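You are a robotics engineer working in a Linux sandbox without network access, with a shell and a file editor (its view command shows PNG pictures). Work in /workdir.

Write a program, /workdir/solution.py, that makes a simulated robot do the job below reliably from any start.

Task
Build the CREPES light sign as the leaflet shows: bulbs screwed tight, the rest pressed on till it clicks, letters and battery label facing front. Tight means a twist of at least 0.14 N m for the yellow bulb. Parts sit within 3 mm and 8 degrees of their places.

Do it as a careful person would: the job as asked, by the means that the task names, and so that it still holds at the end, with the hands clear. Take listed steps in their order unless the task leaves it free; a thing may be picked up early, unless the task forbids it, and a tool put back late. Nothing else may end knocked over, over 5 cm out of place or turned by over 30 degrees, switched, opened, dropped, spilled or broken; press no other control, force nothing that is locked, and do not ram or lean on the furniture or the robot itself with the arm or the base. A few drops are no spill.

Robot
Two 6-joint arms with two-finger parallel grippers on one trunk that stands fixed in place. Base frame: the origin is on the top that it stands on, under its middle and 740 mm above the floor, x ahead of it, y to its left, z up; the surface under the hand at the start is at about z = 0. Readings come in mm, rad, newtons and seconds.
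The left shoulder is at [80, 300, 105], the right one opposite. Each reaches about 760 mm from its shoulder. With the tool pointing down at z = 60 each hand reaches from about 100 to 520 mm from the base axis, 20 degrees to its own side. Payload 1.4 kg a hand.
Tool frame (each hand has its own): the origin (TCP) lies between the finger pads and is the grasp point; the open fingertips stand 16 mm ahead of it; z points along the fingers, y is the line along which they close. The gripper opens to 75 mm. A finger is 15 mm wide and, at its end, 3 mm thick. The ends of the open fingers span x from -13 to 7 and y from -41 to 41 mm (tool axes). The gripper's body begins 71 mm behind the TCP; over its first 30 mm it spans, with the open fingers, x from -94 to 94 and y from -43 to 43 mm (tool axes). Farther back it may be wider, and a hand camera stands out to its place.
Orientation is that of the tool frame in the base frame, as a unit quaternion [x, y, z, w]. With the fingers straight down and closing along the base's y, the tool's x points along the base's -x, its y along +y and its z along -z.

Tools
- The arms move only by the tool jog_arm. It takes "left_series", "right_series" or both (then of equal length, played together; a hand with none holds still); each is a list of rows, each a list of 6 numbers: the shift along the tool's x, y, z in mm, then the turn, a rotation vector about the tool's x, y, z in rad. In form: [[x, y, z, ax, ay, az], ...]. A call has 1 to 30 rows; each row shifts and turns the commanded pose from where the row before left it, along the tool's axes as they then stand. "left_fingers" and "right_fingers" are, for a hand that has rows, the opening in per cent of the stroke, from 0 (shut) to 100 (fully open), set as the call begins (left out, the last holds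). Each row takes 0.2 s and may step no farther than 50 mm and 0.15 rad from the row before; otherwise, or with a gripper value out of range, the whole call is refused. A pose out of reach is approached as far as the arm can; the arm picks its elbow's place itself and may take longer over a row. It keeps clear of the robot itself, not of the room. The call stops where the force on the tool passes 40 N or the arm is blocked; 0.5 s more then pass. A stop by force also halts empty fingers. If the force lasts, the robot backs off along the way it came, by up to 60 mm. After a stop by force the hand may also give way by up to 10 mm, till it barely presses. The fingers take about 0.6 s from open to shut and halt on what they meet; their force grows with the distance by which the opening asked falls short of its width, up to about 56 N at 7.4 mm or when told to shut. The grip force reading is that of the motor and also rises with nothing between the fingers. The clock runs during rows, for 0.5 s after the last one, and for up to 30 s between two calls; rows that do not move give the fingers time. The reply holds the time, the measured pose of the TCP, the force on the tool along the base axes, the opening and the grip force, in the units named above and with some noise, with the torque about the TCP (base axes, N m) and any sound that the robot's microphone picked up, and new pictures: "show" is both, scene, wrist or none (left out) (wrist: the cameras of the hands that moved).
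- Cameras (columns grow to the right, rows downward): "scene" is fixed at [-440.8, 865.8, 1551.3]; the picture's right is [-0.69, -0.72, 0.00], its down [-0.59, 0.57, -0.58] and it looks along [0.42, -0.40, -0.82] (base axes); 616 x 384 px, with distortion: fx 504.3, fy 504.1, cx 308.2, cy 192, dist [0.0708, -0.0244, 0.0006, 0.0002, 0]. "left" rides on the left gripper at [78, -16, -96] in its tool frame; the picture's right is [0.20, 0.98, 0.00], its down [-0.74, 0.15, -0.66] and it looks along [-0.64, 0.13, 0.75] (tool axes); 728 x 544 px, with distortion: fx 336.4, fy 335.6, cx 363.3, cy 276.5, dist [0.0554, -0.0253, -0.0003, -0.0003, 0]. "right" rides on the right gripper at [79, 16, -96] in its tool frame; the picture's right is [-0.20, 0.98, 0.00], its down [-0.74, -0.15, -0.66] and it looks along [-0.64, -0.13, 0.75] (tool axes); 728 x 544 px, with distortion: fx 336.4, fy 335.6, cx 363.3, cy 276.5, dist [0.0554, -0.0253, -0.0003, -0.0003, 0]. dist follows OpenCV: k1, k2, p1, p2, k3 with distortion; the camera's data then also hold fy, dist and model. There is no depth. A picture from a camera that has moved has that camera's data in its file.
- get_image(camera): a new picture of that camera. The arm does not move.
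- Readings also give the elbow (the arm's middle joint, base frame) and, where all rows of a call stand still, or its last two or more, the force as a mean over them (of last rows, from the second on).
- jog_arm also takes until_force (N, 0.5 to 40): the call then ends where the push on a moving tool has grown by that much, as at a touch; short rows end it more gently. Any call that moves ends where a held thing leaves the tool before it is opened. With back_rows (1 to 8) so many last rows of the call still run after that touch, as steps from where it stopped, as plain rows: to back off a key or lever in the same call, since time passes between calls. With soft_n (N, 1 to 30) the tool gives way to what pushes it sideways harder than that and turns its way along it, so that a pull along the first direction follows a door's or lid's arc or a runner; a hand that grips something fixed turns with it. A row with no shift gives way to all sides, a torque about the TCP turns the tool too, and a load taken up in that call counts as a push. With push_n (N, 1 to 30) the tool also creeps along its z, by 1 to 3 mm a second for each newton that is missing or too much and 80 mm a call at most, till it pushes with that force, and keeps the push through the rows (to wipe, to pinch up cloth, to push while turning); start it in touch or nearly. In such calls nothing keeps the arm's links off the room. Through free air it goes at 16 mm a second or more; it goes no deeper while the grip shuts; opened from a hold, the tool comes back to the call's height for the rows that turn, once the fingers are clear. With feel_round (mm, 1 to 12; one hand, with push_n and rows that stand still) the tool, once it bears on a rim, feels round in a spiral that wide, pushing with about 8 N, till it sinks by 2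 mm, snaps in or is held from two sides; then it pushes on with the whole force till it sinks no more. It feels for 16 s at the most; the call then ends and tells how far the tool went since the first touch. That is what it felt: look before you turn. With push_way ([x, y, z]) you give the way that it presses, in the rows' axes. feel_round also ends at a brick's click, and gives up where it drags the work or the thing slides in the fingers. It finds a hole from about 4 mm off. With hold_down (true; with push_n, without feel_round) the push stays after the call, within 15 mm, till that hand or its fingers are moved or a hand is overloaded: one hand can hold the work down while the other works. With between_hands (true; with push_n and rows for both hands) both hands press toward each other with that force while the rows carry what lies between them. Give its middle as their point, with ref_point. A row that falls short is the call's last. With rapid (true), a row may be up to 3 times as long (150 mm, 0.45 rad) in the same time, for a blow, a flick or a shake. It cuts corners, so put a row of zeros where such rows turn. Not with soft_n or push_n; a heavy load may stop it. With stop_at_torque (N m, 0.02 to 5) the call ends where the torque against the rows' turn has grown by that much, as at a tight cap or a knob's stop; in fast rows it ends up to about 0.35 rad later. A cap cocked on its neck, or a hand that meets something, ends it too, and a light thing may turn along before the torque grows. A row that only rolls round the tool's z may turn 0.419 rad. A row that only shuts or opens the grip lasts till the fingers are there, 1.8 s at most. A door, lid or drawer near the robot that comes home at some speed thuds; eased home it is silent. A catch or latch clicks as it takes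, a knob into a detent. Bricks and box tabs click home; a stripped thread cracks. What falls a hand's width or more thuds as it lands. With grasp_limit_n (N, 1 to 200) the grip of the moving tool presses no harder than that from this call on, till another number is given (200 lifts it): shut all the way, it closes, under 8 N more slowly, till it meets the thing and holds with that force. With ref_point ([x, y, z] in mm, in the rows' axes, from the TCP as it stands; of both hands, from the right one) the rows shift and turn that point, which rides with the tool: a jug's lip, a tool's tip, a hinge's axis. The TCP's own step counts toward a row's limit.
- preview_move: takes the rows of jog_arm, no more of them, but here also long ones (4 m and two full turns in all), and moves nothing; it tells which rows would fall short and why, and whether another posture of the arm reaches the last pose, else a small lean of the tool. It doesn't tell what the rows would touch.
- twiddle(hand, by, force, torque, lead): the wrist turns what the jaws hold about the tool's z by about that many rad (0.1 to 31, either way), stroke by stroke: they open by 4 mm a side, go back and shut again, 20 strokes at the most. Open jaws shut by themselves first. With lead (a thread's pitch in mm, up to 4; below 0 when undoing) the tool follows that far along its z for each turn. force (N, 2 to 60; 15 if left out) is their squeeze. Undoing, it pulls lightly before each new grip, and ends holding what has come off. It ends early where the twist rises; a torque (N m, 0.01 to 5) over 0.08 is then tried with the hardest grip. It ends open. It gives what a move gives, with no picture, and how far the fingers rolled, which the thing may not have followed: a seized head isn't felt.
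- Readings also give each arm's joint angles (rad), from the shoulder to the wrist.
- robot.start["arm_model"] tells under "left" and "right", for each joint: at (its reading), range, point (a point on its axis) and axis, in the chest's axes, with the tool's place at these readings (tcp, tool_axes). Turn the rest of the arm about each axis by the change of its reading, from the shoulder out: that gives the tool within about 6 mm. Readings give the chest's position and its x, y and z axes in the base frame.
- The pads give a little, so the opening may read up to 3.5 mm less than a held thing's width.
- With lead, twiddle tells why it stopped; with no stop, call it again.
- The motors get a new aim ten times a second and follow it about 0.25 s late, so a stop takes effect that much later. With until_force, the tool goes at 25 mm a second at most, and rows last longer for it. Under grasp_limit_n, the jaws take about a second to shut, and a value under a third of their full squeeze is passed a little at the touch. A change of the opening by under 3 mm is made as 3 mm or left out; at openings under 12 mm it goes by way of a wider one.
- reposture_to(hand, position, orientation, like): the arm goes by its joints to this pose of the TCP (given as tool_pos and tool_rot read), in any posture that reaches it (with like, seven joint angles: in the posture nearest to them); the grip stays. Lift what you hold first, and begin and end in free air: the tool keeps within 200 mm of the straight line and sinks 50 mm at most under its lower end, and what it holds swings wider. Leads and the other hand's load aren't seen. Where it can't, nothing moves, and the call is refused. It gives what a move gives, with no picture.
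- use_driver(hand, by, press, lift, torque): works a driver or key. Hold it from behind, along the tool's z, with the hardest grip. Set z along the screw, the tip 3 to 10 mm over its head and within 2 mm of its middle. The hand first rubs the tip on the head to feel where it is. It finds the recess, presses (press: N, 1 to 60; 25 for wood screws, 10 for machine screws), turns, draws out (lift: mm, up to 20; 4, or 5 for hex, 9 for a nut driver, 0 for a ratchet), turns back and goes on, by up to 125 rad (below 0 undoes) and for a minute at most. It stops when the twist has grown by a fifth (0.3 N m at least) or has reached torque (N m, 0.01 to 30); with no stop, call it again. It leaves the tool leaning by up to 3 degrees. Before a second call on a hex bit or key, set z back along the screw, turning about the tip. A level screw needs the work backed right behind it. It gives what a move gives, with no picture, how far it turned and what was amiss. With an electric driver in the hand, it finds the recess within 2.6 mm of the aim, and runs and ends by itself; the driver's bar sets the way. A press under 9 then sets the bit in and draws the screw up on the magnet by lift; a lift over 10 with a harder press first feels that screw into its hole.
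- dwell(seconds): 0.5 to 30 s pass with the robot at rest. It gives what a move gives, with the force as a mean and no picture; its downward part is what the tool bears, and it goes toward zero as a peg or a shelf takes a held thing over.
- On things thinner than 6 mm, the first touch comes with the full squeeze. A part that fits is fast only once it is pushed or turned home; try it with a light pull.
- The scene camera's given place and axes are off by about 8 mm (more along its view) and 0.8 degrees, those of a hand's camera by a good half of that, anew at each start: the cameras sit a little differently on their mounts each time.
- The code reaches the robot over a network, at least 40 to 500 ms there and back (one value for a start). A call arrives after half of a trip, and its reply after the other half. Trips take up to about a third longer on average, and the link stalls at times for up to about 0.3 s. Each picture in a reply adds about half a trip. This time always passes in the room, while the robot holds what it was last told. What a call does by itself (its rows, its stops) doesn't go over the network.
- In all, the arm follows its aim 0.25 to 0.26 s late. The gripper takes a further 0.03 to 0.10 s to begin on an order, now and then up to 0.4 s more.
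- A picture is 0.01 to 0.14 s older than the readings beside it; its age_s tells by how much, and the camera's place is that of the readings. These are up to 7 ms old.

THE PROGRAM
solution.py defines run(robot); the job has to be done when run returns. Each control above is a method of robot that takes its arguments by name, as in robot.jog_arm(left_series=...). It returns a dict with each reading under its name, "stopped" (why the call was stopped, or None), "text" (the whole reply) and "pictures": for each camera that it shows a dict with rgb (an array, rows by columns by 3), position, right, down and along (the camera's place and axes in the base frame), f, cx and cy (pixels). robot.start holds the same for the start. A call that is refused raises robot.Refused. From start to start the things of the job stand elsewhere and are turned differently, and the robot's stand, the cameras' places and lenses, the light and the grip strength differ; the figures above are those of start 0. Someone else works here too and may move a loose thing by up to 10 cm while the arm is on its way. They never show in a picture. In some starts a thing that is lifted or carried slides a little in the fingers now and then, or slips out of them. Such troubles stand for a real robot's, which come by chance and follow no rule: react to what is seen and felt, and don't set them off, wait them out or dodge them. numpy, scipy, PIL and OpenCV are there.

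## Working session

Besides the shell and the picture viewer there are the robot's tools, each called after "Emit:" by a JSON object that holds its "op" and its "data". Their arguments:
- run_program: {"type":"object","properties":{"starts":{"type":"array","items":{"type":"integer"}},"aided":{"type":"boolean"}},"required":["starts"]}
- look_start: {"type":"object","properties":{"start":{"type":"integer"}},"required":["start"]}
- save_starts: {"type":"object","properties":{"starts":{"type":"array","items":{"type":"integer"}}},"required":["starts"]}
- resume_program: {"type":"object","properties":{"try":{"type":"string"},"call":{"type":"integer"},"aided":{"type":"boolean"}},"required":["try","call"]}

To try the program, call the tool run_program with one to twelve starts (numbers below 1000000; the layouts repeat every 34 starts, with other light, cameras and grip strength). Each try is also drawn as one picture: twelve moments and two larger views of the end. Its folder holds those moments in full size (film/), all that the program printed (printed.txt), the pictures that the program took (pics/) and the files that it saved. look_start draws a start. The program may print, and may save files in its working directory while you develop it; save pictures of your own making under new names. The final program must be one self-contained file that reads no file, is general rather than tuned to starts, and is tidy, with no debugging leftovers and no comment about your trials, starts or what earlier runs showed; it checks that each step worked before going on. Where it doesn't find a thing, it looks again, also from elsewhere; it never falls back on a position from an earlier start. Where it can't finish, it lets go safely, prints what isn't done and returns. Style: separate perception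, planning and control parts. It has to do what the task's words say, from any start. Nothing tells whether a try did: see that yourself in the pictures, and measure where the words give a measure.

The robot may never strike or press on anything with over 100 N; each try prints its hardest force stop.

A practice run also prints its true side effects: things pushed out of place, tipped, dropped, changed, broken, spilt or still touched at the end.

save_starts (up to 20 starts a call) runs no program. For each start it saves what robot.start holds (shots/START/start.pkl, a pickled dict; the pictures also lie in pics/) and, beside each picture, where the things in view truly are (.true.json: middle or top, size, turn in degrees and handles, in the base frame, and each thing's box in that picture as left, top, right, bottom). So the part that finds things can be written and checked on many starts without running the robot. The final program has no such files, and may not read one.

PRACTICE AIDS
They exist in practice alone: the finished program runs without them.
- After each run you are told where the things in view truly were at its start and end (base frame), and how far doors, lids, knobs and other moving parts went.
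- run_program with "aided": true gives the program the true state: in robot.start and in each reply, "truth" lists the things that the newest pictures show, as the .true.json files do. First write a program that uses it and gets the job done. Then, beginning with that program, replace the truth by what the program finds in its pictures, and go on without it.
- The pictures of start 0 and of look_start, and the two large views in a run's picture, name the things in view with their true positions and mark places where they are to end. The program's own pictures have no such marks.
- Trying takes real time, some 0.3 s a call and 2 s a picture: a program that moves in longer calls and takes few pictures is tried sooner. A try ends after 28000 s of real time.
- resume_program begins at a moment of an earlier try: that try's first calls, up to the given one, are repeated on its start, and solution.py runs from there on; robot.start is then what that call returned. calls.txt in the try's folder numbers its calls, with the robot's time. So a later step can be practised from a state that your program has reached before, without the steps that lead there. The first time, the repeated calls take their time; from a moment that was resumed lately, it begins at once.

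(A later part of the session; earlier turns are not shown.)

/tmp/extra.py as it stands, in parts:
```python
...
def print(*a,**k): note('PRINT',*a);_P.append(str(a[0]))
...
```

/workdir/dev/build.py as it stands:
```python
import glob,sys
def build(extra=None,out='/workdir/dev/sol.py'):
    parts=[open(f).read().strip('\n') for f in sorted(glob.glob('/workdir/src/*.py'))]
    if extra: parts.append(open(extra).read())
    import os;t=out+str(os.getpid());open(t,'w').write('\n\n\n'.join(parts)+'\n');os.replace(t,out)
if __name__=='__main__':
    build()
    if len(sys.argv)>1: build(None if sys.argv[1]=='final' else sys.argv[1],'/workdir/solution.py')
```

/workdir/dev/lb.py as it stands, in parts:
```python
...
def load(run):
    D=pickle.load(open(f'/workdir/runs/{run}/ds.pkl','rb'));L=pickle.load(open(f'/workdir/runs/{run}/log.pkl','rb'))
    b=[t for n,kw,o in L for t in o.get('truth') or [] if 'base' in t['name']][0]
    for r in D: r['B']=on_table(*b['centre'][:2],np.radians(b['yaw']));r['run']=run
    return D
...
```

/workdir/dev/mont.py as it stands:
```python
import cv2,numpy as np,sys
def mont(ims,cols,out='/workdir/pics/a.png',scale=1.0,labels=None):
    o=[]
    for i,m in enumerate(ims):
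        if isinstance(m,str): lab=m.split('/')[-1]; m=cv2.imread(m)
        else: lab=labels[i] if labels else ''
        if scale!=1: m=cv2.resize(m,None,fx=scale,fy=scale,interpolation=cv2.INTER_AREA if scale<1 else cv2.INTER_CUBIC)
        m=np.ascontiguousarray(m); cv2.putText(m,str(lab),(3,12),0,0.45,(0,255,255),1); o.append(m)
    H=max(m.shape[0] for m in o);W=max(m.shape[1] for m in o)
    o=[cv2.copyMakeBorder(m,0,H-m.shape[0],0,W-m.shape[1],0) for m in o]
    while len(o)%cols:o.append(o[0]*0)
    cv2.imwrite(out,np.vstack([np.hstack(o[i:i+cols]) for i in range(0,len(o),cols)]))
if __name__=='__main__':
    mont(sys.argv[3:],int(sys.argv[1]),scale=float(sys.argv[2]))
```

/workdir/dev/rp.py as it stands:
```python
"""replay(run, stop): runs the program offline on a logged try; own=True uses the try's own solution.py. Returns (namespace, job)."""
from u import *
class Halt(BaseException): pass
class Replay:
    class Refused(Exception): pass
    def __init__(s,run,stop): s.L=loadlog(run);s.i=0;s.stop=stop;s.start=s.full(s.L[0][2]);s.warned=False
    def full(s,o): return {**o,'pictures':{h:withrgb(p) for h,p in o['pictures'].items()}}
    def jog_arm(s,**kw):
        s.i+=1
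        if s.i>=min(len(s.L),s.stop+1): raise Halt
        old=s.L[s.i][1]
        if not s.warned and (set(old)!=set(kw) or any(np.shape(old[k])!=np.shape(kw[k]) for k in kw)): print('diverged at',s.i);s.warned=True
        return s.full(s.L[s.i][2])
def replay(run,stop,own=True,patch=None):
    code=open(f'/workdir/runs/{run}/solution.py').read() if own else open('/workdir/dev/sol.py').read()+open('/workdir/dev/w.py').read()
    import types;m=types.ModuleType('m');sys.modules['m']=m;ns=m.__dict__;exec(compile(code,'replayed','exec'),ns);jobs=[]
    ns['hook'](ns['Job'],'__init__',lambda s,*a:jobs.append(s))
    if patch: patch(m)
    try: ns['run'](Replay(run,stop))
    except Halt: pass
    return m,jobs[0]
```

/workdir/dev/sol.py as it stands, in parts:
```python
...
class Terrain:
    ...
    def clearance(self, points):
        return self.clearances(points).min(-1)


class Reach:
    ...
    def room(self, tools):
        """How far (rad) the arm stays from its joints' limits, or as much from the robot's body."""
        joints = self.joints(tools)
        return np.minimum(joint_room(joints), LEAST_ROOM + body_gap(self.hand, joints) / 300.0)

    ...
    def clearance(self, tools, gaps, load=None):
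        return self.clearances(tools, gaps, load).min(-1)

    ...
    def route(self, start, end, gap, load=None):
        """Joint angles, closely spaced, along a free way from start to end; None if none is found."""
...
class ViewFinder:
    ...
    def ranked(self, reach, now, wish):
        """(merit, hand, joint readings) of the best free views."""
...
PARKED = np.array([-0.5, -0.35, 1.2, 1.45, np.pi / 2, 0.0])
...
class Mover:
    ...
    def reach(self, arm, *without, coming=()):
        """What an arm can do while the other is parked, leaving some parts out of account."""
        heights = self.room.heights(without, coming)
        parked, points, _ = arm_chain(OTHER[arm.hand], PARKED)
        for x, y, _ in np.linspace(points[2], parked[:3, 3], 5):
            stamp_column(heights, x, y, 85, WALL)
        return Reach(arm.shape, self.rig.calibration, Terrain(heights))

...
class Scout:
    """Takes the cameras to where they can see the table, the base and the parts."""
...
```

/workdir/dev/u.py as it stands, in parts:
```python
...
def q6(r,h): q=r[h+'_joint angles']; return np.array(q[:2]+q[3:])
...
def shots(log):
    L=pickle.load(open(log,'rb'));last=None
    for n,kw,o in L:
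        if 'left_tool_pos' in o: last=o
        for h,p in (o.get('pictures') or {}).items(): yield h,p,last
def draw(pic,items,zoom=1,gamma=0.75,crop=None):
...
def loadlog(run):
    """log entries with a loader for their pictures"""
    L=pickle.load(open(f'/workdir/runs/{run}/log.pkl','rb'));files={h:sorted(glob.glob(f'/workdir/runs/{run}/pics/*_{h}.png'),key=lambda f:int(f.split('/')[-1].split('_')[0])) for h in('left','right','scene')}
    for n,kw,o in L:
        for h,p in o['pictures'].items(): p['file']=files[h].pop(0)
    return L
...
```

Emit:
{"op": "run_program", "data": {"starts": [1,2,4,6,7,8,10,11,12,14,15,16], "aided": true}}

```text
start 1: the program ran to its end; ended at 25 s after 3 calls; force stops 0; side effects: none; picture: runs/014_start1/film.png
truly, at the start (base frame, mm): sign base middle [473.0, -41.0, 37.0], turned -84.0 degrees; yellow bulb middle [463.0, -310.0, 37.0], turned -86.0 degrees; yellow bulb middle [539.0, -304.0, 37.0], turned -86.0 degrees; yellow bulb middle [469.0, -386.0, 37.0], turned -86.0 degrees; yellow bulb middle [545.0, -380.0, 37.0], turned -86.0 degrees; dimmer knob middle [627.0, -308.0, 11.0], turned 133.0 degrees; battery pack middle [312.0, -462.0, 14.0], turned -2.0 degrees; letter c block middle [174.0, 379.0, 13.0], turned 117.0 degrees; letter r block middle [313.0, 222.0, 13.0], turned 44.0 degrees; letter e block middle [443.0, 463.0, 13.0], turned -141.0 degrees; letter p block middle [573.0, 266.0, 13.0], turned -5.0 degrees; letter e block middle [691.0, 345.0, 13.0], turned -27.0 degrees; letter s block middle [260.0, 21.0, 13.0], turned -41.0 degrees; bulb block middle [504.0, -345.0, 11.0], turned -86.0 degrees; lid middle [757.0, 520.0, 154.0], turned -96.0 degrees; coffee jar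 middle [757.0, 520.0, 82.0], turned -96.0 degrees
truly, at the end (base frame, mm): sign base middle [473.0, -41.0, 37.0], turned -84.0 degrees; yellow bulb middle [463.0, -310.0, 37.0], turned -86.0 degrees; yellow bulb middle [539.0, -304.0, 37.0], turned -86.0 degrees; yellow bulb middle [469.0, -386.0, 37.0], turned -86.0 degrees; yellow bulb middle [545.0, -380.0, 37.0], turned -86.0 degrees; dimmer knob middle [627.0, -308.0, 11.0], turned 133.0 degrees; battery pack middle [312.0, -462.0, 14.0], turned -2.0 degrees; letter c block middle [174.0, 379.0, 13.0], turned 117.0 degrees; letter r block middle [313.0, 222.0, 13.0], turned 44.0 degrees; letter e block middle [443.0, 463.0, 13.0], turned -141.0 degrees; letter p block middle [573.0, 266.0, 13.0], turned -5.0 degrees; letter e block middle [691.0, 345.0, 13.0], turned -27.0 degrees; letter s block middle [260.0, 21.0, 13.0], turned -41.0 degrees
3 25s real 190.73 cpu 94.32 2 prints, last: ['Not done: bulb 1, bulb 2, bulb 3, bulb 4, knob, battery, letter 1 (C), letter 2 (R), letter 3 (E), letter 4 (P), letter 5 (E), letter 6 (S)']

start 2: the program ran to its end; ended at 1355 s after 418 calls; force stops 0; side effects: none; picture: runs/014_start2/film.png
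truly, at the start (base frame, mm): sign base middle [369.0, 277.0, 37.0], turned -37.0 degrees; yellow bulb middle [323.0, -211.0, 37.0], turned -130.0 degrees; yellow bulb middle [382.0, -259.0, 37.0], turned -130.0 degrees; yellow bulb middle [275.0, -269.0, 37.0], turned -130.0 degrees; yellow bulb middle [333.0, -318.0, 37.0], turned -130.0 degrees; dimmer knob middle [88.0, 65.0, 11.0], turned -123.0 degrees; battery pack middle [185.0, -23.0, 14.0], turned -63.0 degrees; letter c block middle [447.0, 444.0, 13.0], turned 102.0 degrees; letter r block middle [618.0, 340.0, 13.0], turned 92.0 degrees; letter e block middle [716.0, 263.0, 13.0], turned 62.0 degrees; letter p block middle [592.0, 102.0, 13.0], turned 120.0 degrees; letter e block middle [803.0, 356.0, 13.0], turned 146.0 degrees; letter s block middle [593.0, 546.0, 13.0], turned 96.0 degrees; bulb block middle [328.0, -264.0, 11.0], turned -130.0 degrees; sugar box middle [274.0, -514.0, 27.0], turned -140.0 degrees; leaflet middle [679.0, -30.0, 133.0], turned -135.0 degrees
truly, at the end (base frame, mm): sign base middle [368.0, 276.0, 37.0], turned -38.0 degrees; yellow bulb middle [258.0, 310.0, 63.0], turned 30.0 degrees; yellow bulb middle [315.0, 266.0, 63.0], turned 16.0 degrees; yellow bulb middle [372.0, 222.0, 63.0], turned 30.0 degrees; yellow bulb middle [429.0, 178.0, 63.0], turned 0.0 degrees; battery pack middle [485.0, 135.0, 68.0], turned -37.0 degrees; letter c block middle [273.0, 406.0, 105.0], turned -38.0 degrees; letter r block middle [322.0, 368.0, 106.0], turned -37.0 degrees; letter e block middle [371.0, 330.0, 106.0], turned -38.0 degrees; letter p block middle [420.0, 292.0, 106.0], turned -38.0 degrees; letter e block middle [803.0, 356.0, 13.0], turned 146.0 degrees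; letter s block middle [518.0, 217.0, 106.0], turned -38.0 degrees; sugar box middle [274.0, -514.0, 27.0], turned -140.0 degrees; bulb block middle [329.0, -264.0, 11.0], turned -129.0 degrees
418 1355s real 3087.26 cpu 320.60 1 prints, last: ['Not done: letter 5 (E)']

start 4: the program ran to its end; ended at 1517 s after 512 calls; force stops 0; side effects: none; picture: runs/014_start4/film.png
truly, at the start (base frame, mm): sign base middle [412.0, -150.0, 37.0], turned -90.0 degrees; yellow bulb middle [344.0, -412.0, 37.0], turned -103.0 degrees; yellow bulb middle [418.0, -429.0, 37.0], turned -103.0 degrees; yellow bulb middle [328.0, -486.0, 37.0], turned -103.0 degrees; yellow bulb middle [402.0, -503.0, 37.0], turned -103.0 degrees; dimmer knob middle [568.0, -603.0, 11.0], turned -24.0 degrees; battery pack middle [543.0, -169.0, 14.0], turned -112.0 degrees; letter c block middle [430.0, 344.0, 13.0], turned -8.0 degrees; letter r block middle [302.0, 325.0, 13.0], turned -59.0 degrees; letter e block middle [347.0, 182.0, 13.0], turned -85.0 degrees; letter p block middle [543.0, 313.0, 13.0], turned 13.0 degrees; letter e block middle [237.0, -13.0, 13.0], turned 110.0 degrees; letter s block middle [200.0, 149.0, 13.0], turned 18.0 degrees; bulb block middle [373.0, -457.0, 11.0], turned -103.0 degrees; lid middle [757.0, 370.0, 154.0], turned -96.0 degrees; coffee jar middle [757.0, 370.0, 82.0], turned -96.0 degrees
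truly, at the end (base frame, mm): sign base middle [412.0, -150.0, 37.0], turned -90.0 degrees; yellow bulb middle [372.0, -186.0, 63.0], turned 165.0 degrees; yellow bulb middle [372.0, -258.0, 63.0], turned 109.0 degrees; battery pack middle [372.0, -329.0, 68.0], turned -91.0 degrees; letter c block middle [457.0, 5.0, 105.0], turned -91.0 degrees; letter r block middle [457.0, -57.0, 106.0], turned -90.0 degrees; letter e block middle [457.0, -243.0, 106.0], turned -90.0 degrees; letter p block middle [457.0, -181.0, 106.0], turned -90.0 degrees; letter e block middle [457.0, -119.0, 106.0], turned -90.0 degrees; letter s block middle [457.0, -305.0, 106.0], turned -90.0 degrees; bulb block middle [373.0, -457.0, 11.0], turned -103.0 degrees
512 1517s real 3304.89 cpu 184.38 10 prints, last: ['The sign is built.']

start 6: the program ran to its end; ended at 1357 s after 466 calls; force stops 0; side effects: none; picture: runs/014_start6/film.png
truly, at the start (base frame, mm): sign base middle [366.0, -89.0, 37.0], turned 5.0 degrees; yellow bulb middle [405.0, -246.0, 37.0], turned -108.0 degrees; yellow bulb middle [478.0, -269.0, 37.0], turned -108.0 degrees; yellow bulb middle [382.0, -318.0, 37.0], turned -108.0 degrees; yellow bulb middle [454.0, -342.0, 37.0], turned -108.0 degrees; dimmer knob middle [374.0, -412.0, 11.0], turned -174.0 degrees; battery pack middle [585.0, -398.0, 14.0], turned -52.0 degrees; letter c block middle [427.0, 269.0, 13.0], turned 59.0 degrees; letter r block middle [350.0, 95.0, 13.0], turned 143.0 degrees; letter e block middle [435.0, 116.0, 13.0], turned 8.0 degrees; letter p block middle [547.0, 108.0, 13.0], turned 166.0 degrees; letter e block middle [571.0, 271.0, 13.0], turned -171.0 degrees; letter s block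 middle [425.0, 405.0, 13.0], turned 27.0 degrees; bulb block middle [430.0, -294.0, 11.0], turned -108.0 degrees; lid middle [757.0, 470.0, 154.0], turned -96.0 degrees; leaflet middle [715.0, -45.0, 133.0], turned -89.0 degrees
truly, at the end (base frame, mm): sign base middle [366.0, -90.0, 37.0], turned 5.0 degrees; yellow bulb middle [405.0, -126.0, 63.0], turned -149.0 degrees; yellow bulb middle [262.0, -139.0, 63.0], turned -179.0 degrees; yellow bulb middle [477.0, -120.0, 63.0], turned 136.0 degrees; yellow bulb middle [334.0, -133.0, 63.0], turned -161.0 degrees; dimmer knob middle [195.0, -145.0, 44.0], turned 175.0 degrees; battery pack middle [547.0, -114.0, 68.0], turned 5.0 degrees; letter c block middle [208.0, -59.0, 105.0], turned 5.0 degrees; letter r block middle [269.0, -53.0, 106.0], turned 5.0 degrees; letter e block middle [331.0, -48.0, 106.0], turned 6.0 degrees; letter p block middle [393.0, -42.0, 106.0], turned 5.0 degrees; letter e block middle [455.0, -37.0, 106.0], turned 6.0 degrees; letter s block middle [516.0, -31.0, 106.0], turned 5.0 degrees; bulb block middle [430.0, -294.0, 11.0], turned -108.0 degrees
466 1357s real 3050.26 cpu 185.09 2 prints, last: ['The sign is built.']

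start 7: the program ran to its end; ended at 1220 s after 447 calls; force stops 0; side effects: none; picture: runs/014_start7/film.png
truly, at the start (base frame, mm): sign base middle [331.0, 15.0, 37.0], turned -171.0 degrees; yellow bulb middle [596.0, -247.0, 37.0], turned -115.0 degrees; yellow bulb middle [495.0, -284.0, 37.0], turned -115.0 degrees; yellow bulb middle [564.0, -316.0, 37.0], turned -115.0 degrees; dimmer knob middle [360.0, -179.0, 11.0], turned -165.0 degrees; battery pack middle [269.0, -349.0, 14.0], turned 23.0 degrees; letter c block middle [421.0, 393.0, 13.0], turned 60.0 degrees; letter r block middle [521.0, 223.0, 13.0], turned 28.0 degrees; letter e block middle [540.0, 409.0, 13.0], turned 80.0 degrees; letter p block middle [640.0, 429.0, 13.0], turned 4.0 degrees; letter e block middle [318.0, 460.0, 13.0], turned -14.0 degrees; letter s block middle [354.0, 197.0, 13.0], turned -78.0 degrees; bulb block middle [546.0, -266.0, 11.0], turned -115.0 degrees; leaflet middle [708.0, 95.0, 133.0], turned -94.0 degrees; sugar box middle [757.0, -420.0, 27.0], turned -95.0 degrees
truly, at the end (base frame, mm): sign base middle [331.0, 15.0, 37.0], turned -171.0 degrees; yellow bulb middle [361.0, 60.0, 63.0], turned 58.0 degrees; yellow bulb middle [218.0, 39.0, 63.0], turned -47.0 degrees; yellow bulb middle [432.0, 71.0, 63.0], turned -146.0 degrees; yellow bulb middle [290.0, 49.0, 63.0], turned -47.0 degrees; battery pack middle [149.0, 28.0, 68.0], turned -171.0 degrees; letter c block middle [491.0, -5.0, 105.0], turned -171.0 degrees; letter r block middle [430.0, -15.0, 106.0], turned -171.0 degrees; letter e block middle [246.0, -43.0, 106.0], turned -171.0 degrees; letter p block middle [307.0, -34.0, 106.0], turned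 -172.0 degrees; letter e block middle [369.0, -24.0, 106.0], turned -171.0 degrees; letter s block middle [185.0, -53.0, 106.0], turned -171.0 degrees
447 1220s real 2652.21 cpu 124.98 2 prints, last: ['The sign is built.']

start 8: the program ran to its end; ended at 1412 s after 517 calls; force stops 0; side effects: none; picture: runs/014_start8/film.png
truly, at the start (base frame, mm): sign base middle [353.0, 65.0, 37.0], turned -89.0 degrees; yellow bulb middle [482.0, -203.0, 37.0], turned -80.0 degrees; yellow bulb middle [557.0, -190.0, 37.0], turned -80.0 degrees; yellow bulb middle [495.0, -278.0, 37.0], turned -80.0 degrees; yellow bulb middle [570.0, -265.0, 37.0], turned -80.0 degrees; dimmer knob middle [298.0, -298.0, 11.0], turned -129.0 degrees; battery pack middle [161.0, 31.0, 14.0], turned 2.0 degrees; letter c block middle [465.0, 443.0, 13.0], turned -23.0 degrees; letter r block middle [496.0, 221.0, 13.0], turned -135.0 degrees; letter e block middle [106.0, 450.0, 13.0], turned -125.0 degrees; letter p block middle [298.0, 486.0, 13.0], turned -67.0 degrees; letter e block middle [573.0, 409.0, 13.0], turned 81.0 degrees; letter s block middle [364.0, 362.0, 13.0], turned 89.0 degrees; bulb block middle [526.0, -234.0, 11.0], turned -80.0 degrees; leaflet middle [670.0, 90.0, 133.0], turned -89.0 degrees; sugar box middle [707.0, -420.0, 27.0], turned -95.0 degrees
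truly, at the end (base frame, mm): sign base middle [352.0, 65.0, 37.0], turned -89.0 degrees; yellow bulb middle [310.0, 172.0, 63.0], turned 40.0 degrees; yellow bulb middle [315.0, -44.0, 63.0], turned 12.0 degrees; yellow bulb middle [312.0, 100.0, 63.0], turned 113.0 degrees; yellow bulb middle [313.0, 28.0, 63.0], turned -3.0 degrees; dimmer knob middle [308.0, 239.0, 44.0], turned 59.0 degrees; battery pack middle [317.0, -115.0, 68.0], turned -89.0 degrees; letter c block middle [394.0, 221.0, 105.0], turned -88.0 degrees; letter r block middle [395.0, 159.0, 106.0], turned -89.0 degrees; letter e block middle [399.0, -27.0, 106.0], turned -89.0 degrees; letter p block middle [398.0, 35.0, 106.0], turned -89.0 degrees; letter e block middle [397.0, 97.0, 106.0], turned -89.0 degrees; letter s block middle [401.0, -89.0, 106.0], turned -89.0 degrees
517 1412s real 3121.65 cpu 158.98 7 prints, last: ['The sign is built.']

start 10: the program ran to its end; ended at 1176 s after 405 calls; force stops 0; side effects: none; picture: runs/014_start10/film.png
truly, at the start (base frame, mm): sign base middle [322.0, -9.0, 37.0], turned -43.0 degrees; yellow bulb middle [439.0, -250.0, 37.0], turned -101.0 degrees; yellow bulb middle [514.0, -265.0, 37.0], turned -101.0 degrees; yellow bulb middle [425.0, -325.0, 37.0], turned -101.0 degrees; yellow bulb middle [499.0, -340.0, 37.0], turned -101.0 degrees; dimmer knob middle [504.0, -422.0, 11.0], turned 40.0 degrees; battery pack middle [317.0, -302.0, 14.0], turned -166.0 degrees; letter c block middle [334.0, 420.0, 13.0], turned 100.0 degrees; letter r block middle [454.0, 479.0, 13.0], turned -6.0 degrees; letter e block middle [599.0, 338.0, 13.0], turned -91.0 degrees; letter p block middle [213.0, 265.0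, 13.0], turned -106.0 degrees; letter e block middle [386.0, 324.0, 13.0], turned -66.0 degrees; letter s block middle [213.0, 536.0, 13.0], turned 21.0 degrees; bulb block middle [469.0, -295.0, 11.0], turned -101.0 degrees; sugar box middle [707.0, -470.0, 27.0], turned -95.0 degrees; leaflet middle [667.0, -5.0, 133.0], turned -93.0 degrees
truly, at the end (base frame, mm): sign base middle [322.0, -9.0, 37.0], turned -43.0 degrees; yellow bulb middle [374.0, -112.0, 63.0], turned 97.0 degrees; yellow bulb middle [215.0, 35.0, 63.0], turned -129.0 degrees; dimmer knob middle [166.0, 81.0, 44.0], turned -35.0 degrees; battery pack middle [426.0, -160.0, 68.0], turned -42.0 degrees; letter c block middle [239.0, 129.0, 105.0], turned -43.0 degrees; letter r block middle [284.0, 87.0, 106.0], turned -43.0 degrees; letter p block middle [375.0, 3.0, 106.0], turned -43.0 degrees; letter e block middle [420.0, -39.0, 106.0], turned -43.0 degrees; letter s block middle [466.0, -81.0, 106.0], turned -44.0 degrees; bulb block middle [469.0, -295.0, 11.0], turned -101.0 degrees
405 1176s real 2607.93 cpu 108.14 4 prints, last: ['The sign is built.']

start 11: the program ran to its end; ended at 1810 s after 558 calls; force stops 0; side effects: none; picture: runs/014_start11/film.png
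truly, at the start (base frame, mm): sign base middle [400.0, 77.0, 37.0], turned -91.0 degrees; yellow bulb middle [475.0, -202.0, 37.0], turned -125.0 degrees; yellow bulb middle [537.0, -246.0, 37.0], turned -125.0 degrees; yellow bulb middle [431.0, -264.0, 37.0], turned -125.0 degrees; yellow bulb middle [493.0, -308.0, 37.0], turned -125.0 degrees; dimmer knob middle [216.0, -236.0, 11.0], turned -97.0 degrees; battery pack middle [242.0, -124.0, 14.0], turned -19.0 degrees; letter c block middle [637.0, 363.0, 13.0], turned -153.0 degrees; letter r block middle [311.0, 495.0, 13.0], turned -39.0 degrees; letter e block middle [449.0, 371.0, 13.0], turned -9.0 degrees; letter p block middle [544.0, 273.0, 13.0], turned 104.0 degrees; letter e block middle [282.0, 375.0, 13.0], turned 4.0 degrees; letter s block middle [171.0, 400.0, 13.0], turned 42.0 degrees; bulb block middle [484.0, -255.0, 11.0], turned -125.0 degrees; sugar box middle [757.0, -470.0, 27.0], turned -95.0 degrees; leaflet middle [697.0, -3.0, 133.0], turned -89.0 degrees
truly, at the end (base frame, mm): sign base middle [400.0, 77.0, 37.0], turned -91.0 degrees; yellow bulb middle [361.0, 113.0, 63.0], turned -95.0 degrees; yellow bulb middle [362.0, 185.0, 63.0], turned -17.0 degrees; dimmer knob middle [362.0, 252.0, 44.0], turned -78.0 degrees; battery pack middle [358.0, -102.0, 68.0], turned -90.0 degrees; letter r block middle [446.0, 169.0, 106.0], turned -90.0 degrees; letter e block middle [444.0, -17.0, 106.0], turned -91.0 degrees; letter e block middle [445.0, 107.0, 106.0], turned -90.0 degrees; letter s block middle [443.0, -79.0, 106.0], turned -90.0 degrees
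558 1810s real 3647.78 cpu 157.88 7 prints, last: ['The sign is built.']

start 12: the program ran to its end; ended at 9 s after 3 calls; force stops 0; side effects: none; picture: runs/014_start12/film.png
truly, at the start (base frame, mm): sign base middle [320.0, 65.0, 37.0], turned 89.0 degrees; yellow bulb middle [449.0, -305.0, 37.0], turned -78.0 degrees; yellow bulb middle [524.0, -289.0, 37.0], turned -78.0 degrees; yellow bulb middle [465.0, -379.0, 37.0], turned -78.0 degrees; yellow bulb middle [539.0, -364.0, 37.0], turned -78.0 degrees; dimmer knob middle [323.0, -210.0, 11.0], turned 156.0 degrees; battery pack middle [220.0, -215.0, 14.0], turned 32.0 degrees; letter c block middle [247.0, 366.0, 13.0], turned 151.0 degrees; letter r block middle [629.0, 348.0, 13.0], turned 20.0 degrees; letter e block middle [471.0, 429.0, 13.0], turned -118.0 degrees; letter p block middle [632.0, 492.0, 13.0], turned -100.0 degrees; letter e block middle [339.0, 522.0, 13.0], turned 147.0 degrees; letter s block middle [451.0, 513.0, 13.0], turned -145.0 degrees; bulb block middle [494.0, -334.0, 11.0], turned -78.0 degrees; leaflet middle [584.0, 28.0, 133.0], turned -74.0 degrees; sugar box middle [757.0, -470.0, 27.0], turned -95.0 degrees
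truly, at the end (base frame, mm): sign base middle [320.0, 65.0, 37.0], turned 89.0 degrees; yellow bulb middle [449.0, -305.0, 37.0], turned -78.0 degrees; yellow bulb middle [524.0, -289.0, 37.0], turned -78.0 degrees; yellow bulb middle [465.0, -379.0, 37.0], turned -78.0 degrees; yellow bulb middle [539.0, -364.0, 37.0], turned -78.0 degrees; dimmer knob middle [323.0, -210.0, 11.0], turned 156.0 degrees; battery pack middle [220.0, -215.0, 14.0], turned 32.0 degrees; letter c block middle [247.0, 366.0, 13.0], turned 151.0 degrees; letter r block middle [629.0, 348.0, 13.0], turned 20.0 degrees; letter e block middle [471.0, 429.0, 13.0], turned -118.0 degrees; letter p block middle [632.0, 492.0, 13.0], turned -100.0 degrees; letter e block middle [339.0, 522.0, 13.0], turned 147.0 degrees; letter s block middle [451.0, 513.0, 13.0], turned -145.0 degrees; bulb block middle [494.0, -334.0, 11.0], turned -78.0 degrees
3 9s real 124.22 cpu 99.64 2 prints, last: ['Not done: bulb 1, bulb 2, bulb 3, bulb 4, knob, battery, letter 1 (C), letter 2 (R), letter 3 (E), letter 4 (P), letter 5 (E), letter 6 (S)']

start 14: the program ran to its end; ended at 1342 s after 448 calls; force stops 0; side effects: none; picture: runs/014_start14/film.png
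truly, at the start (base frame, mm): sign base middle [412.0, 50.0, 37.0], turned -90.0 degrees; yellow bulb middle [440.0, -307.0, 37.0], turned -71.0 degrees; yellow bulb middle [512.0, -282.0, 37.0], turned -71.0 degrees; yellow bulb middle [465.0, -379.0, 37.0], turned -71.0 degrees; yellow bulb middle [537.0, -354.0, 37.0], turned -71.0 degrees; dimmer knob middle [637.0, -270.0, 11.0], turned 137.0 degrees; battery pack middle [263.0, -211.0, 14.0], turned -36.0 degrees; letter c block middle [450.0, 500.0, 13.0], turned 119.0 degrees; letter r block middle [552.0, 27.0, 13.0], turned 175.0 degrees; letter e block middle [287.0, 381.0, 13.0], turned 88.0 degrees; letter p block middle [209.0, 308.0, 13.0], turned 89.0 degrees; letter e block middle [234.0, 72.0, 13.0], turned -68.0 degrees; letter s block middle [664.0, 367.0, 13.0], turned 96.0 degrees; bulb block middle [489.0, -330.0, 11.0], turned -71.0 degrees; sugar box middle [757.0, -470.0, 27.0], turned -95.0 degrees; leaflet middle [716.0, 31.0, 133.0], turned -87.0 degrees
truly, at the end (base frame, mm): sign base middle [412.0, 50.0, 37.0], turned -90.0 degrees; yellow bulb middle [372.0, 14.0, 63.0], turned 128.0 degrees; yellow bulb middle [372.0, 86.0, 63.0], turned -27.0 degrees; yellow bulb middle [372.0, -58.0, 63.0], turned 124.0 degrees; battery pack middle [372.0, -129.0, 68.0], turned -90.0 degrees; letter c block middle [457.0, 205.0, 105.0], turned -90.0 degrees; letter r block middle [457.0, 143.0, 106.0], turned -90.0 degrees; letter e block middle [457.0, 81.0, 106.0], turned -90.0 degrees; letter p block middle [457.0, 19.0, 106.0], turned -90.0 degrees; letter e block middle [457.0, -43.0, 106.0], turned -90.0 degrees; letter s block middle [457.0, -105.0, 106.0], turned -90.0 degrees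; bulb block middle [489.0, -330.0, 11.0], turned -71.0 degrees
448 1341s real 3016.38 cpu 134.47 2 prints, last: ['The sign is built.']

start 15: the program ran to its end; ended at 1131 s after 418 calls; force stops 0; side effects: none; picture: runs/014_start15/film.png
truly, at the start (base frame, mm): sign base middle [236.0, -20.0, 37.0], turned 59.0 degrees; yellow bulb middle [523.0, -274.0, 37.0], turned -106.0 degrees; yellow bulb middle [596.0, -295.0, 37.0], turned -106.0 degrees; yellow bulb middle [502.0, -347.0, 37.0], turned -106.0 degrees; yellow bulb middle [575.0, -368.0, 37.0], turned -106.0 degrees; dimmer knob middle [482.0, -448.0, 11.0], turned -149.0 degrees; battery pack middle [342.0, -337.0, 14.0], turned -1.0 degrees; letter c block middle [269.0, 287.0, 13.0], turned 172.0 degrees; letter r block middle [237.0, 474.0, 13.0], turned -15.0 degrees; letter e block middle [490.0, 442.0, 13.0], turned 106.0 degrees; letter p block middle [569.0, 273.0, 13.0], turned -68.0 degrees; letter e block middle [481.0, 346.0, 13.0], turned -61.0 degrees; letter s block middle [493.0, 174.0, 13.0], turned 73.0 degrees; bulb block middle [549.0, -321.0, 11.0], turned -106.0 degrees; coffee jar middle [707.0, 520.0, 82.0], turned -96.0 degrees; leaflet middle [661.0, 0.0, 133.0], turned -90.0 degrees
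truly, at the end (base frame, mm): sign base middle [236.0, -21.0, 37.0], turned 59.0 degrees; yellow bulb middle [214.0, -134.0, 63.0], turned -52.0 degrees; yellow bulb middle [326.0, 51.0, 63.0], turned -62.0 degrees; dimmer knob middle [180.0, -191.0, 44.0], turned -177.0 degrees; battery pack middle [362.0, 112.0, 68.0], turned 59.0 degrees; letter e block middle [245.0, 82.0, 106.0], turned 59.0 degrees; letter p block middle [213.0, 29.0, 106.0], turned 59.0 degrees; letter e block middle [181.0, -24.0, 106.0], turned 59.0 degrees; letter s block middle [277.0, 135.0, 106.0], turned 59.0 degrees
418 1131s real 2551.16 cpu 125.35 4 prints, last: ['The sign is built.']

start 16: the program ran to its end; ended at 1365 s after 480 calls; force stops 0; side effects: none; picture: runs/014_start16/film.png
truly, at the start (base frame, mm): sign base middle [467.0, 17.0, 37.0], turned -99.0 degrees; yellow bulb middle [437.0, -292.0, 37.0], turned -64.0 degrees; yellow bulb middle [505.0, -258.0, 37.0], turned -64.0 degrees; yellow bulb middle [471.0, -360.0, 37.0], turned -64.0 degrees; yellow bulb middle [539.0, -326.0, 37.0], turned -64.0 degrees; dimmer knob middle [297.0, 16.0, 11.0], turned -115.0 degrees; battery pack middle [393.0, -444.0, 14.0], turned -100.0 degrees; letter c block middle [501.0, 326.0, 13.0], turned 22.0 degrees; letter r block middle [200.0, 87.0, 13.0], turned -150.0 degrees; letter e block middle [390.0, 470.0, 13.0], turned 10.0 degrees; letter p block middle [614.0, 335.0, 13.0], turned 93.0 degrees; letter e block middle [245.0, 258.0, 13.0], turned 37.0 degrees; letter s block middle [369.0, 335.0, 13.0], turned -14.0 degrees; bulb block middle [488.0, -309.0, 11.0], turned -64.0 degrees; leaflet middle [699.0, -5.0, 133.0],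 turned -90.0 degrees; lid middle [757.0, 520.0, 154.0], turned -96.0 degrees
truly, at the end (base frame, mm): sign base middle [467.0, 17.0, 37.0], turned -99.0 degrees; yellow bulb middle [410.0, -83.0, 63.0], turned -166.0 degrees; battery pack middle [400.0, -154.0, 68.0], turned -99.0 degrees; letter c block middle [535.0, 163.0, 105.0], turned -99.0 degrees; letter r block middle [526.0, 102.0, 106.0], turned -99.0 degrees; letter e block middle [497.0, -82.0, 106.0], turned -99.0 degrees; letter p block middle [506.0, -20.0, 106.0], turned -99.0 degrees; letter e block middle [516.0, 41.0, 106.0], turned -99.0 degrees; letter s block middle [487.0, -143.0, 106.0], turned -99.0 degrees; bulb block middle [488.0, -309.0, 11.0], turned -64.0 degrees
480 1365s real 3101.02 cpu 158.08 6 prints, last: ['The sign is built.']
```

```bash
cd /workdir; for s in 1 12 2 4 6 7 8 10 11 14 15 16; do echo "== $s"; grep -E "PRINT|SLID|RELEASED|RESUME|REPLY.*(thud|crack|reach|force)" runs/014_start$s/notes.txt | grep -v "sign is built" | cut -c1-140; done
```

```text
== 1
3 25s PRINT Stopped: the sign's base was not found
3 25s PRINT Not done: bulb 1, bulb 2, bulb 3, bulb 4, knob, battery, letter 1 (C), letter 2 (R), letter 3 (E), letter 4 (P), letter 5 (E), l
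== 12
3 9s PRINT Stopped: the sign's base was not found
3 9s PRINT Not done: bulb 1, bulb 2, bulb 3, bulb 4, knob, battery, letter 1 (C), letter 2 (R), letter 3 (E), letter 4 (P), letter 5 (E), le
== 2
77 266s   held SLID [-6.6  0.4 -1.8  1.3  0.3 -1.4] gap 38.00 0.25/45 0.49/87 0.49/88 0.49/88 0.50/89 0.49/88 0.50/89 0.49/88 0.49/87 0.49/8
418 1355s PRINT Not done: letter 5 (E)
== 4
198 573s PRINT knob: the knob does not lie as was thought
206 624s PRINT knob: the knob is not where it was
237 742s PRINT knob: no knob was found
256 818s PRINT knob: no knob was found
281 901s PRINT battery: the battery slipped out of the fingers
335 1050s   RESUME
335 1050s PRINT letter 1 (C): a move was cut short: something is in the way
338 1056s PRINT C: the C slipped out of the fingers
344 1076s PRINT letter 1 (C): the C slipped out of the fingers
379 1170s PRINT letter 2 (R): the R slipped out of the fingers
== 6
207 640s PRINT knob: the knob is not where it was
== 7
111 330s   RESUME
198 551s PRINT knob: the knob is not where it was
== 8
220 636s PRINT knob: the knob is not where it was
271 790s PRINT battery: the battery slipped out of the fingers
309 894s PRINT letter 1 (C): the C slipped out of the fingers
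409 1147s   RESUME
411 1150s   RESUME
411 1150s PRINT letter 4 (P): a move was cut short: something is in the way
415 1157s PRINT P: the P slipped out of the fingers
490 1349s PRINT letter 6 (S): the S slipped out of the fingers
== 10
235 723s   RESUME
235 723s PRINT letter 1 (C): a move was cut short: it fell short
237 730s   RESUME
237 730s PRINT letter 1 (C): a move was cut short: it fell short
333 984s   RESUME
355 1036s PRINT letter 5 (E): the base is not where it was
== 11
346 1043s   held SLID [ 0.2 -0.1  0.5 -0.   5.4  0.6] gap 19.20 0.50/98 0.75/154 0.75/154 0.75/154 0.75/154 0.75/154 0.75/154
438 1326s PRINT letter 6 (S): no S was found
457 1408s PRINT letter 6 (S): no S was found
475 1485s PRINT letter 6 (S): no S was found
495 1572s PRINT letter 6 (S): no S was found
514 1654s PRINT letter 6 (S): no S was found
532 1738s PRINT letter 6 (S): no S was found
== 14
410 1230s PRINT letter 6 (S): the S slipped out of the fingers
429 1294s   held SLID [-3.1 -0.9  4.2 -0.2  1.4 -0.5] gap 19.80 0.52/27 0.75/42 0.75/42 0.73/41 0.73/41 0.75/42 0.75/42
== 15
204 576s PRINT knob: the knob is not where it was
246 689s   held SLID [-7.7  0.7  6.7  0.2 -1.8  0.3] gap 39.80 0.63/21 0.92/27 0.96/71 0.92/27 0.92/27 0.92/27 0.92/27
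269 741s PRINT letter 1 (C): the C slipped out of the fingers
300 822s   held SLID [-11.3  -0.2   5.5   0.6   0.9  -1.5] gap 37.70 0.37/68 0.60/100 0.60/100 0.60/100 0.60/101 0.60/100 0.60/100 0.60/99 0
336 928s PRINT letter 4 (P): the P does not lie as was thought
== 16
230 651s PRINT battery: the battery does not lie as was thought
234 661s PRINT battery: the battery was not gripped
235 668s PRINT battery: the battery is not where it was
336 966s PRINT letter 2 (R): the base is not where it was
352 1016s PRINT letter 2 (R): the base is not where it was
370 1068s BASE RELEASED
394 1142s   held SLID [ 6.7  0.7  5.6  0.7 -2.6 -0.3] gap 44.00 0.35/91 0.37/96 0.37/97 0.38/96 0.70/216 0.37/97 0.37/96 0.70/216 0.22/67 0.
409 1179s   held SLID [10.   0.1  4.4 -0.   0.  -0.6] gap 49.60 0.41/81 0.79/186 0.79/186 0.45/106 0.79/186 0.79/186 0.79/186
```

```bash
cd /workdir; head -8 runs/014_start1/notes.txt | cut -c1-200; head -8 runs/014_start12/notes.txt | cut -c1-200; cd dev; cat > t4.py <<'EOF'
from rp import *
for run in ('014_start1','014_start12'):
    L=loadlog(run)
    for n,kw,o in L: print(n,{k:np.shape(v) for k,v in kw.items()},o['left_tool_pos'],o['right_tool_pos'],o['stopped'] if 'stopped' in o else '',np.round(q6(o,'left'),2),np.round(q6(o,'right'),2))
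    def patch(m):
        def stop(s,*a,**k): raise Halt
        m.Scout.look=stop
    m,job=replay(run,30,patch=patch)
    for h,arm in job.rig.arms.items():
        R=job.mover.reach(arm);print(h,arm.mount_support,R.clearance(arm.tool,75.),R.room(arm.tool));V=job.scout.finders[h].ranked(R,arm.joints,job.scout.table);print(len(V))
        for v in V[:2]: print(v,R.route(arm.joints,v[2],75.) is not None)
        P=np.append(m.PARKED[:5],0.);print('park',R.route(arm.joints,P,75.) is not None)
EOF
python3 t4.py
```

```text
0 0s /workdir/runs/014_start1
2 6s look 420.00
2 6s look 420.00
2 6s look 420.00
2 6s look 420.00
3 25s look 420.00
3 25s look 420.00
3 25s look 420.00
0 0s /workdir/runs/014_start12
3 9s look 420.00
3 9s look 420.00
3 9s look 420.00
3 9s look 420.00
3 9s look 420.00
3 9s look 420.00
3 9s look 420.00
start {} [398.5, 297.5, 136.3] [230.4, -501.8, 131.1] None [0.   0.44 1.25 1.46 1.57 0.01] [-0.75  0.08  1.72  1.34  1.58 -0.75]
jog_arm {'left_series': (7, 6)} [488.9, 297.3, 281.2] [230.4, -501.8, 131.1] None [0.   0.52 0.53 1.51 1.57 0.01] [-0.75  0.08  1.72  1.34  1.58 -0.75]
jog_arm {'right_series': (9, 6)} [488.8, 297.3, 281.1] [337.7, -606.1, 340.4] None [0.   0.52 0.53 1.52 1.57 0.01] [-0.76  0.39  0.55  1.5   1.58 -0.76]
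jog_arm {'left_series': (9, 6)} [257.0, 407.5, 366.6] [337.6, -606.3, 341.0] None [-0.5  -0.35  1.2   1.45  1.58  0.01] [-0.76  0.39  0.55  1.5   1.58 -0.76]
2 6s real 1.60 cpu 2.33 0 prints, last: []
left 0.7284169361881148 -513.2352505904346 0.02379161940973118
6
(np.float64(21.856650771235792), 'left', array([ 1. , -0.3,  1.5,  1.5,  1. ,  1. ])) True
(np.float64(21.011649068929565), 'left', array([ 1.2, -0.3,  1.5,  1.5,  1.5,  1.3])) True
park True
right 0.5895193001435384 -593.7886943529476 0.032918677447267175
6
(np.float64(15.96121253274779), 'right', array([ 0.7, -0.3,  1.5,  1.2,  1. ,  1.8])) False
(np.float64(15.137458350697989), 'right', array([ 1. , -0.2,  1.2,  1.3,  1.2,  1.9])) False
park False
start {} [222.4, 505.9, 123.9] [397.9, -297.4, 131.1] None [-0.8  0.1  1.8  1.3  1.6 -0.8] [0.  0.4 1.3 1.4 1.6 0. ]
jog_arm {'left_series': (9, 6)} [332.9, 617.1, 347.9] [397.9, -297.3, 131.2] None [-0.8  0.4  0.5  1.5  1.6 -0.8] [0.  0.4 1.3 1.4 1.6 0. ]
jog_arm {'right_series': (7, 6)} [332.8, 617.2, 347.6] [489.7, -295.5, 281.1] None [-0.8  0.4  0.5  1.5  1.6 -0.8] [0.  0.5 0.5 1.5 1.6 0. ]
jog_arm {'right_series': (9, 6)} [332.8, 617.3, 347.6] [255.7, -406.1, 366.2] None [-0.8  0.4  0.5  1.5  1.6 -0.8] [-0.5 -0.3  1.2  1.5  1.6  0. ]
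2 6s real 1.52 cpu 7.39 0 prints, last: []
left 0.762690166107291 -587.1988506029476 0.022201362129401492
6
(np.float64(20.311385153839336), 'left', array([ 1. , -0.3,  1.5,  1.5,  1. ,  1. ])) False
(np.float64(20.08501337724798), 'left', array([ 1.2, -0.3,  1.5,  1.5,  1.5,  1.3])) False
park False
right 0.7669188421236772 -513.1774197798877 0.017323471296623705
6
(np.float64(17.651336135330563), 'right', array([ 0.7, -0.3,  1.5,  1.1,  1.2,  1.8])) True
(np.float64(16.691816493442985), 'right', array([ 0.7, -0.3,  1.5,  1.2,  1. ,  1.8])) True
park True
```

```bash
cd /workdir/dev; cat > t4.py <<'EOF'
from u import *
for n in range(34):
    s=pickle.load(open(f'/workdir/shots/{n}/start.pkl','rb'))
    a,b=np.round(s['left_tool_pos']),np.round(s['right_tool_pos'])
    if norm(a-[397,298,131])>12 or norm(b-[397,-298,131])>12: print(n,a,b)
EOF
python3 t4.py; awk '$1>=185 && $1<=285' ../runs/014_start4/notes.txt | grep -v -E "look|things$" | cut -c1-150 | head -50; for s in 6 7 8 15; do grep -B3 -A3 "knob is not where" ../runs/014_start$s/notes.txt | cut -c1-120; done
```

```text
1 [398. 298. 136.] [ 230. -502.  131.]
4 [400. 298. 115.] [ 398. -297.  131.]
5 [399. 297. 119.] [ 399. -298.  131.]
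10 [400. 297. 108.] [ 400. -297.  131.]
12 [222. 506. 124.] [ 398. -297.  131.]
18 [399. 298. 132.] [ 241. -492.  131.]
19 [200. 622. 119.] [ 397. -298.  131.]
20 [236. 495. 119.] [ 398. -298.  131.]
25 [400. 297. 114.] [ 398. -297.  131.]
27 [236. 497. 131.] [ 399. -298.  131.]
33 [397. 298. 132.] [ 222. -507.  131.]
186 545s   turn 12.00 46 225 deg False tq [-0.08, 0.02, 0.06] F [2.4, -0.9, 1.7] gf 10.4
190 558s   REPLY stopped in row 10 (right hand): the torque grew by the amount asked; the commanded pose is now the measured one
191 560s   turn 12.00 46 180 deg True tq [-0.05, 0.07, -0.11] F [-1.3, 1.0, -1.0] gf 12.4
194 564s   REPLY stopped in row 4 (right hand): the torque grew by the amount asked; the commanded pose is now the measured one
195 565s   turn 28.00 46 5 deg True tq [-0.37, 0.39, -0.17] F [3.5, 1.3, 1.4] gf 25.4
196 566s   seat  0.83/311 moved [ 0.5 -1.  -0.6] 
196 566s   bulb left 1.24 1.00/72 TRUE [372.0, -258.0, 63.0] yaw 109.0 tilt 0
196 566s DONE bulb 4
196 566s PLAN knob [372. 181.  11.] l/0>[366.  34.  34.]u cpu 0.4
198 573s   sight knob 0.52 32 [ -2.8 -10.    0.1   0.   -0.    0. ]
198 573s PRINT knob: the knob does not lie as was thought
198 573s PLAN knob [362. 181.  11.] cpu 0.4
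198 573s DRAG knob [362. 181.  11.] False None cpu 36.2
198 573s ASIDE E [337. 192.  13.] l>[ 238. -158.   16.]
199 607s   sight E 0.86 247 [-0.8 -0.   0.4  0.   0.2 -0.2]
201 610s   took 44.20 [ 0.1  0.   0.1 -0.   0.   0. ] F [-1.1, 0.7, 0.7]
202 616s   held  [-0.8  0.7  0.3  0.   2.1  0.8] gap 44.20 0.82/209
205 620s   put
205 620s PLAN knob [362. 181.  11.] l/0>[366.  34.  34.]u cpu 0.4
206 624s   sight knob 0.36 61 [-14.2  -2.7   0.4  -0.1   0.2  -0.1]
206 624s PRINT knob: the knob is not where it was
237 742s PRINT knob: no knob was found
256 818s PRINT knob: no knob was found
257 822s things kno(576,-588)0.4
257 822s PLAN knob [ 577. -588.   10.] r/32>[366.  34.  34.]u cpu 0.4
258 829s   sight knob 0.70 90 [ 0.9 -1.7 -0.5  0.3  0.1  0.1]
260 832s   took 26.60 [ 2.3  0.  -0.8  0.   0.4  0. ] F [2.3, -1.6, 5.0]
261 838s   held  [-0.8 -0.1  1.1  0.1  0.5 -0.1] gap 26.60 0.93/84
261 838s   seat [ 3.6  1.7 54.8 -0.3  0.1  0. ] 0.66/483 moved [0.7 0.2 0.4] TRUE [377.0, 24.0, 98.0] yaw -8.0 tilt 1
263 843s   held  [-0.6 -0.   0.6 -0.1  0.2  0. ] gap 26.60 0.88/80
263 843s   seat [ 0.9 -0.6 14.6  0.1 -0.3  0. ] 0.61/294 moved [-0.2  0.1  0. ] TRUE [374.0, 23.0, 57.0] yaw -8.0 tilt 1
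264 846s   held  [-0.6 -0.   0.6 -0.1  0.2  0.1] gap 26.60 0.91/83
264 846s   seat [-0.5  0.6 15.5  0.   0.  -0. ] 0.60/303 moved [0.4 0.3 0.1] TRUE [374.0, 24.0, 58.0] yaw -8.0 tilt 1
265 847s   sink [-1.  -0.1  1.9  0.   0.1 -0. ] [1.2, 2.3, 6.9]
266 849s   REPLY heard: snap
266 849s   bear 18.00 [-2.7 -0.6 -2.1 -0.4  0.5  0.3] [-0.8, -0.2, 20.2]
267 851s   bear 0.00 [-1.1  0.3  0.8  0.3  0.1  0.3] [1.4, 2.1, 5.4]
269 853s DONE knob
269 853s PLAN battery [ 542. -155.   15.] cpu 0.8
269 853s DRAG battery [ 542. -155.   15.] False right [ -4. -40.   0.] 17 cpu 2.1
270 862s   sight battery 0.76 112 [-4.3  1.6  0.4  0.3  0.2 -0.4]
272 868s   sight battery 0.84 121 [ 7.7 -2.3  9.6 -0.1 -0.6  1.2]
272 868s   dragged to [ 547. -198.   15.]
272 868s PLAN battery [ 547. -198.   15.] cpu 1.0
272 868s DRAG battery [ 547. -198.   15.] False right [  -0. -220.    0.] 17 cpu 0.6
274 878s   sight battery 0.92 150 [ 0.1 -3.7 -0.9 -0.1  0.4 -0.8]
277 888s   sight battery 0.82 133 [ 7.7 -3.4  1.6 -0.3 -0.  -1. ]
277 888s   dragged to [ 558. -411.   15.]
277 888s PLAN battery [ 558. -411.   15.] r/100>[273. 133.  15.]l l/55>[260.  80.   1.]u r/0>[ 376. -321.   30.]u cpu 2.9
278 894s   sight battery 0.90 81 [ 2.8 -0.3 -1.7 -0.1  0.  -0.1]
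205 630s   put
205 630s PLAN knob [336.  52.  11.] r/0>[ 193. -149.   34.]u cpu 0.6
207 640s   sight knob 0.36 55 [14.4 -0.5  1.4 -0.1 -0.   0. ]
207 640s PRINT knob: the knob is not where it was
210 650s look 273.00 ('left', [303.0, 144.0, 369.0])
210 650s things
211 652s look 273.00 ('left', [304.0, -20.0, 382.0])
197 544s DONE bulb 4
197 544s PLAN knob [393. 186.  10.] l/16>[497.  72.  34.]u cpu 1.3
198 551s   sight knob 0.42 15 [ 4.2  0.4 -0.2 -0.  -0.   0. ]
198 551s PRINT knob: the knob is not where it was
200 556s look 273.00 ('left', [285.0, 147.0, 345.0])
200 556s things
201 560s look 273.00 ('left', [366.0, 263.0, 356.0])
218 628s things kno(308,-304)0.3
218 628s PLAN knob [ 309. -305.   11.] r/0>[220. -80.   0.]u l/0>[306. 239.  34.]u cpu 0.9
220 636s   sight knob 0.13 38 [-1.4 -0.6  0.1 -0.   0.   0. ]
220 636s PRINT knob: the knob is not where it was
222 640s look 273.00 ('right', [282.0, -358.0, 355.0])
222 640s things
223 647s look 273.00 ('right', [293.0, -239.0, 343.0])
203 572s DONE bulb 1
203 572s PLAN knob [ 480. -448.   11.] r/0>[ 179. -195.   34.]u cpu 0.3
204 576s   sight knob 0.28 50 [  0.9 -13.6   0.1  -0.    0.   -0.1]
204 576s PRINT knob: the knob is not where it was
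206 580s look 273.00 ('right', [477.0, -486.0, 359.0])
206 580s things kno(412,-401)0.6
206 580s PLAN knob [ 412. -401.   10.] r/0>[ 179. -195.   34.]u cpu 0.4
```

```bash
cd /workdir/dev; cat > sh2.py <<'EOF'
"""sh2.py cols scale run:call ..."""
from u import *
ims=[];C={}
for a in sys.argv[3:]:
    run,i=a.split(':');run=run.replace('_','_start') if 'start' not in run else run
    if run not in C: C[run]={k:p['file'] for k,(n,kw,o) in enumerate(loadlog(run)) for h,p in o['pictures'].items()}
    ims.append(np.uint8(255*(cv2.imread(C[run][int(i)])[:440]/255.)**.8))
mont(ims,int(sys.argv[1]),scale=float(sys.argv[2]),labels=sys.argv[3:])
EOF
python3 sh2.py 3 0.65 014_4:198 014_7:198 014_6:207 014_8:220 014_15:204 014_6:211; for s in 6 7 8; do grep -A22 "knob is not where" ../runs/014_start$s/notes.txt | grep -E "things .|PLAN|sight" | head -3| cut -c1-120; done; grep -h -m1 "things ." ../runs/014_start{4,7,8,11,2}/notes.txt | cut -c1-250; grep -B6 "205 630s   put" ../runs/014_start6/notes.txt | cut -c1-150
```

```text
224 704s things kno(370,-422)0.5
226 657s things kno(307,-372)0.3
226 657s PLAN knob [ 307. -373.   11.] r/0>[220. -80.   0.]u l/0>[306. 239.  34.]u cpu 1.0
228 667s   sight knob 0.86 119 [ 1.5 11.3 -1.2  0.   0.4 -0.1]
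22 86s things R(289,332)1.5 E(232,-8)1.4 S(191,151)1.2 E(337,191)1.1 C(416,355)1.0 P(532,329)0.9 bul(407,-492)0.6 bul(423,-417)0.6 bat(541,-155)0.5 bul(334,-478)0.4 bul(350,-407)0.4 kno(371,180)0.3
20 77s things S(353,191)1.6 C(425,390)1.4 bul(482,-293)1.1 bul(515,-226)1.0 bul(547,-324)0.9 bul(580,-258)0.9 R(522,215)0.8 E(545,403)0.7 kno(392,186)0.5 bat(261,-352)0.4 P(646,422)0.3 E(327,459)0.3
20 74s things S(360,367)2.2 bat(157,29)1.9 bul(477,-206)1.6 R(491,222)1.5 bul(489,-280)1.4 bul(549,-194)1.1 bul(560,-268)1.1 C(459,450)0.8 E(568,419)0.7 P(294,488)0.3
19 78s things E(445,379)1.4 bul(481,-197)1.3 bul(438,-259)1.2 bul(499,-302)1.1 bul(542,-240)1.0 bat(248,-128)0.9 C(636,373)0.5 E(282,380)0.4 P(542,282)0.3
24 92s things P(595,110)2.3 bat(191,-24)1.9 bul(329,-206)1.5 C(445,449)1.4 bul(386,-256)1.3 R(619,349)0.9 bul(281,-265)0.9 E(719,273)0.7 S(589,554)0.6 kno(93,63)0.5 E(807,368)0.4 bul(345,-319)0.3
197 580s PLAN knob [336.  52.  11.] cpu 0.4
197 580s DRAG knob [336.  52.  11.] False None cpu 34.1
197 580s ASIDE R [353.  90.  13.] l>[302. 411.  16.]
199 617s   sight R 0.60 193 [ 1.5 -0.   1.3  0.1 -1.   0.2]
201 620s   took 45.10 [-0.2  0.  -0.1  0.  -0.1 -0. ] F [-0.1, -0.2, 1.2]
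202 626s   held  [-0.4 -0.1  0.3  0.4 -0.1 -0.2] gap 45.10 0.74/204
205 630s   put
```

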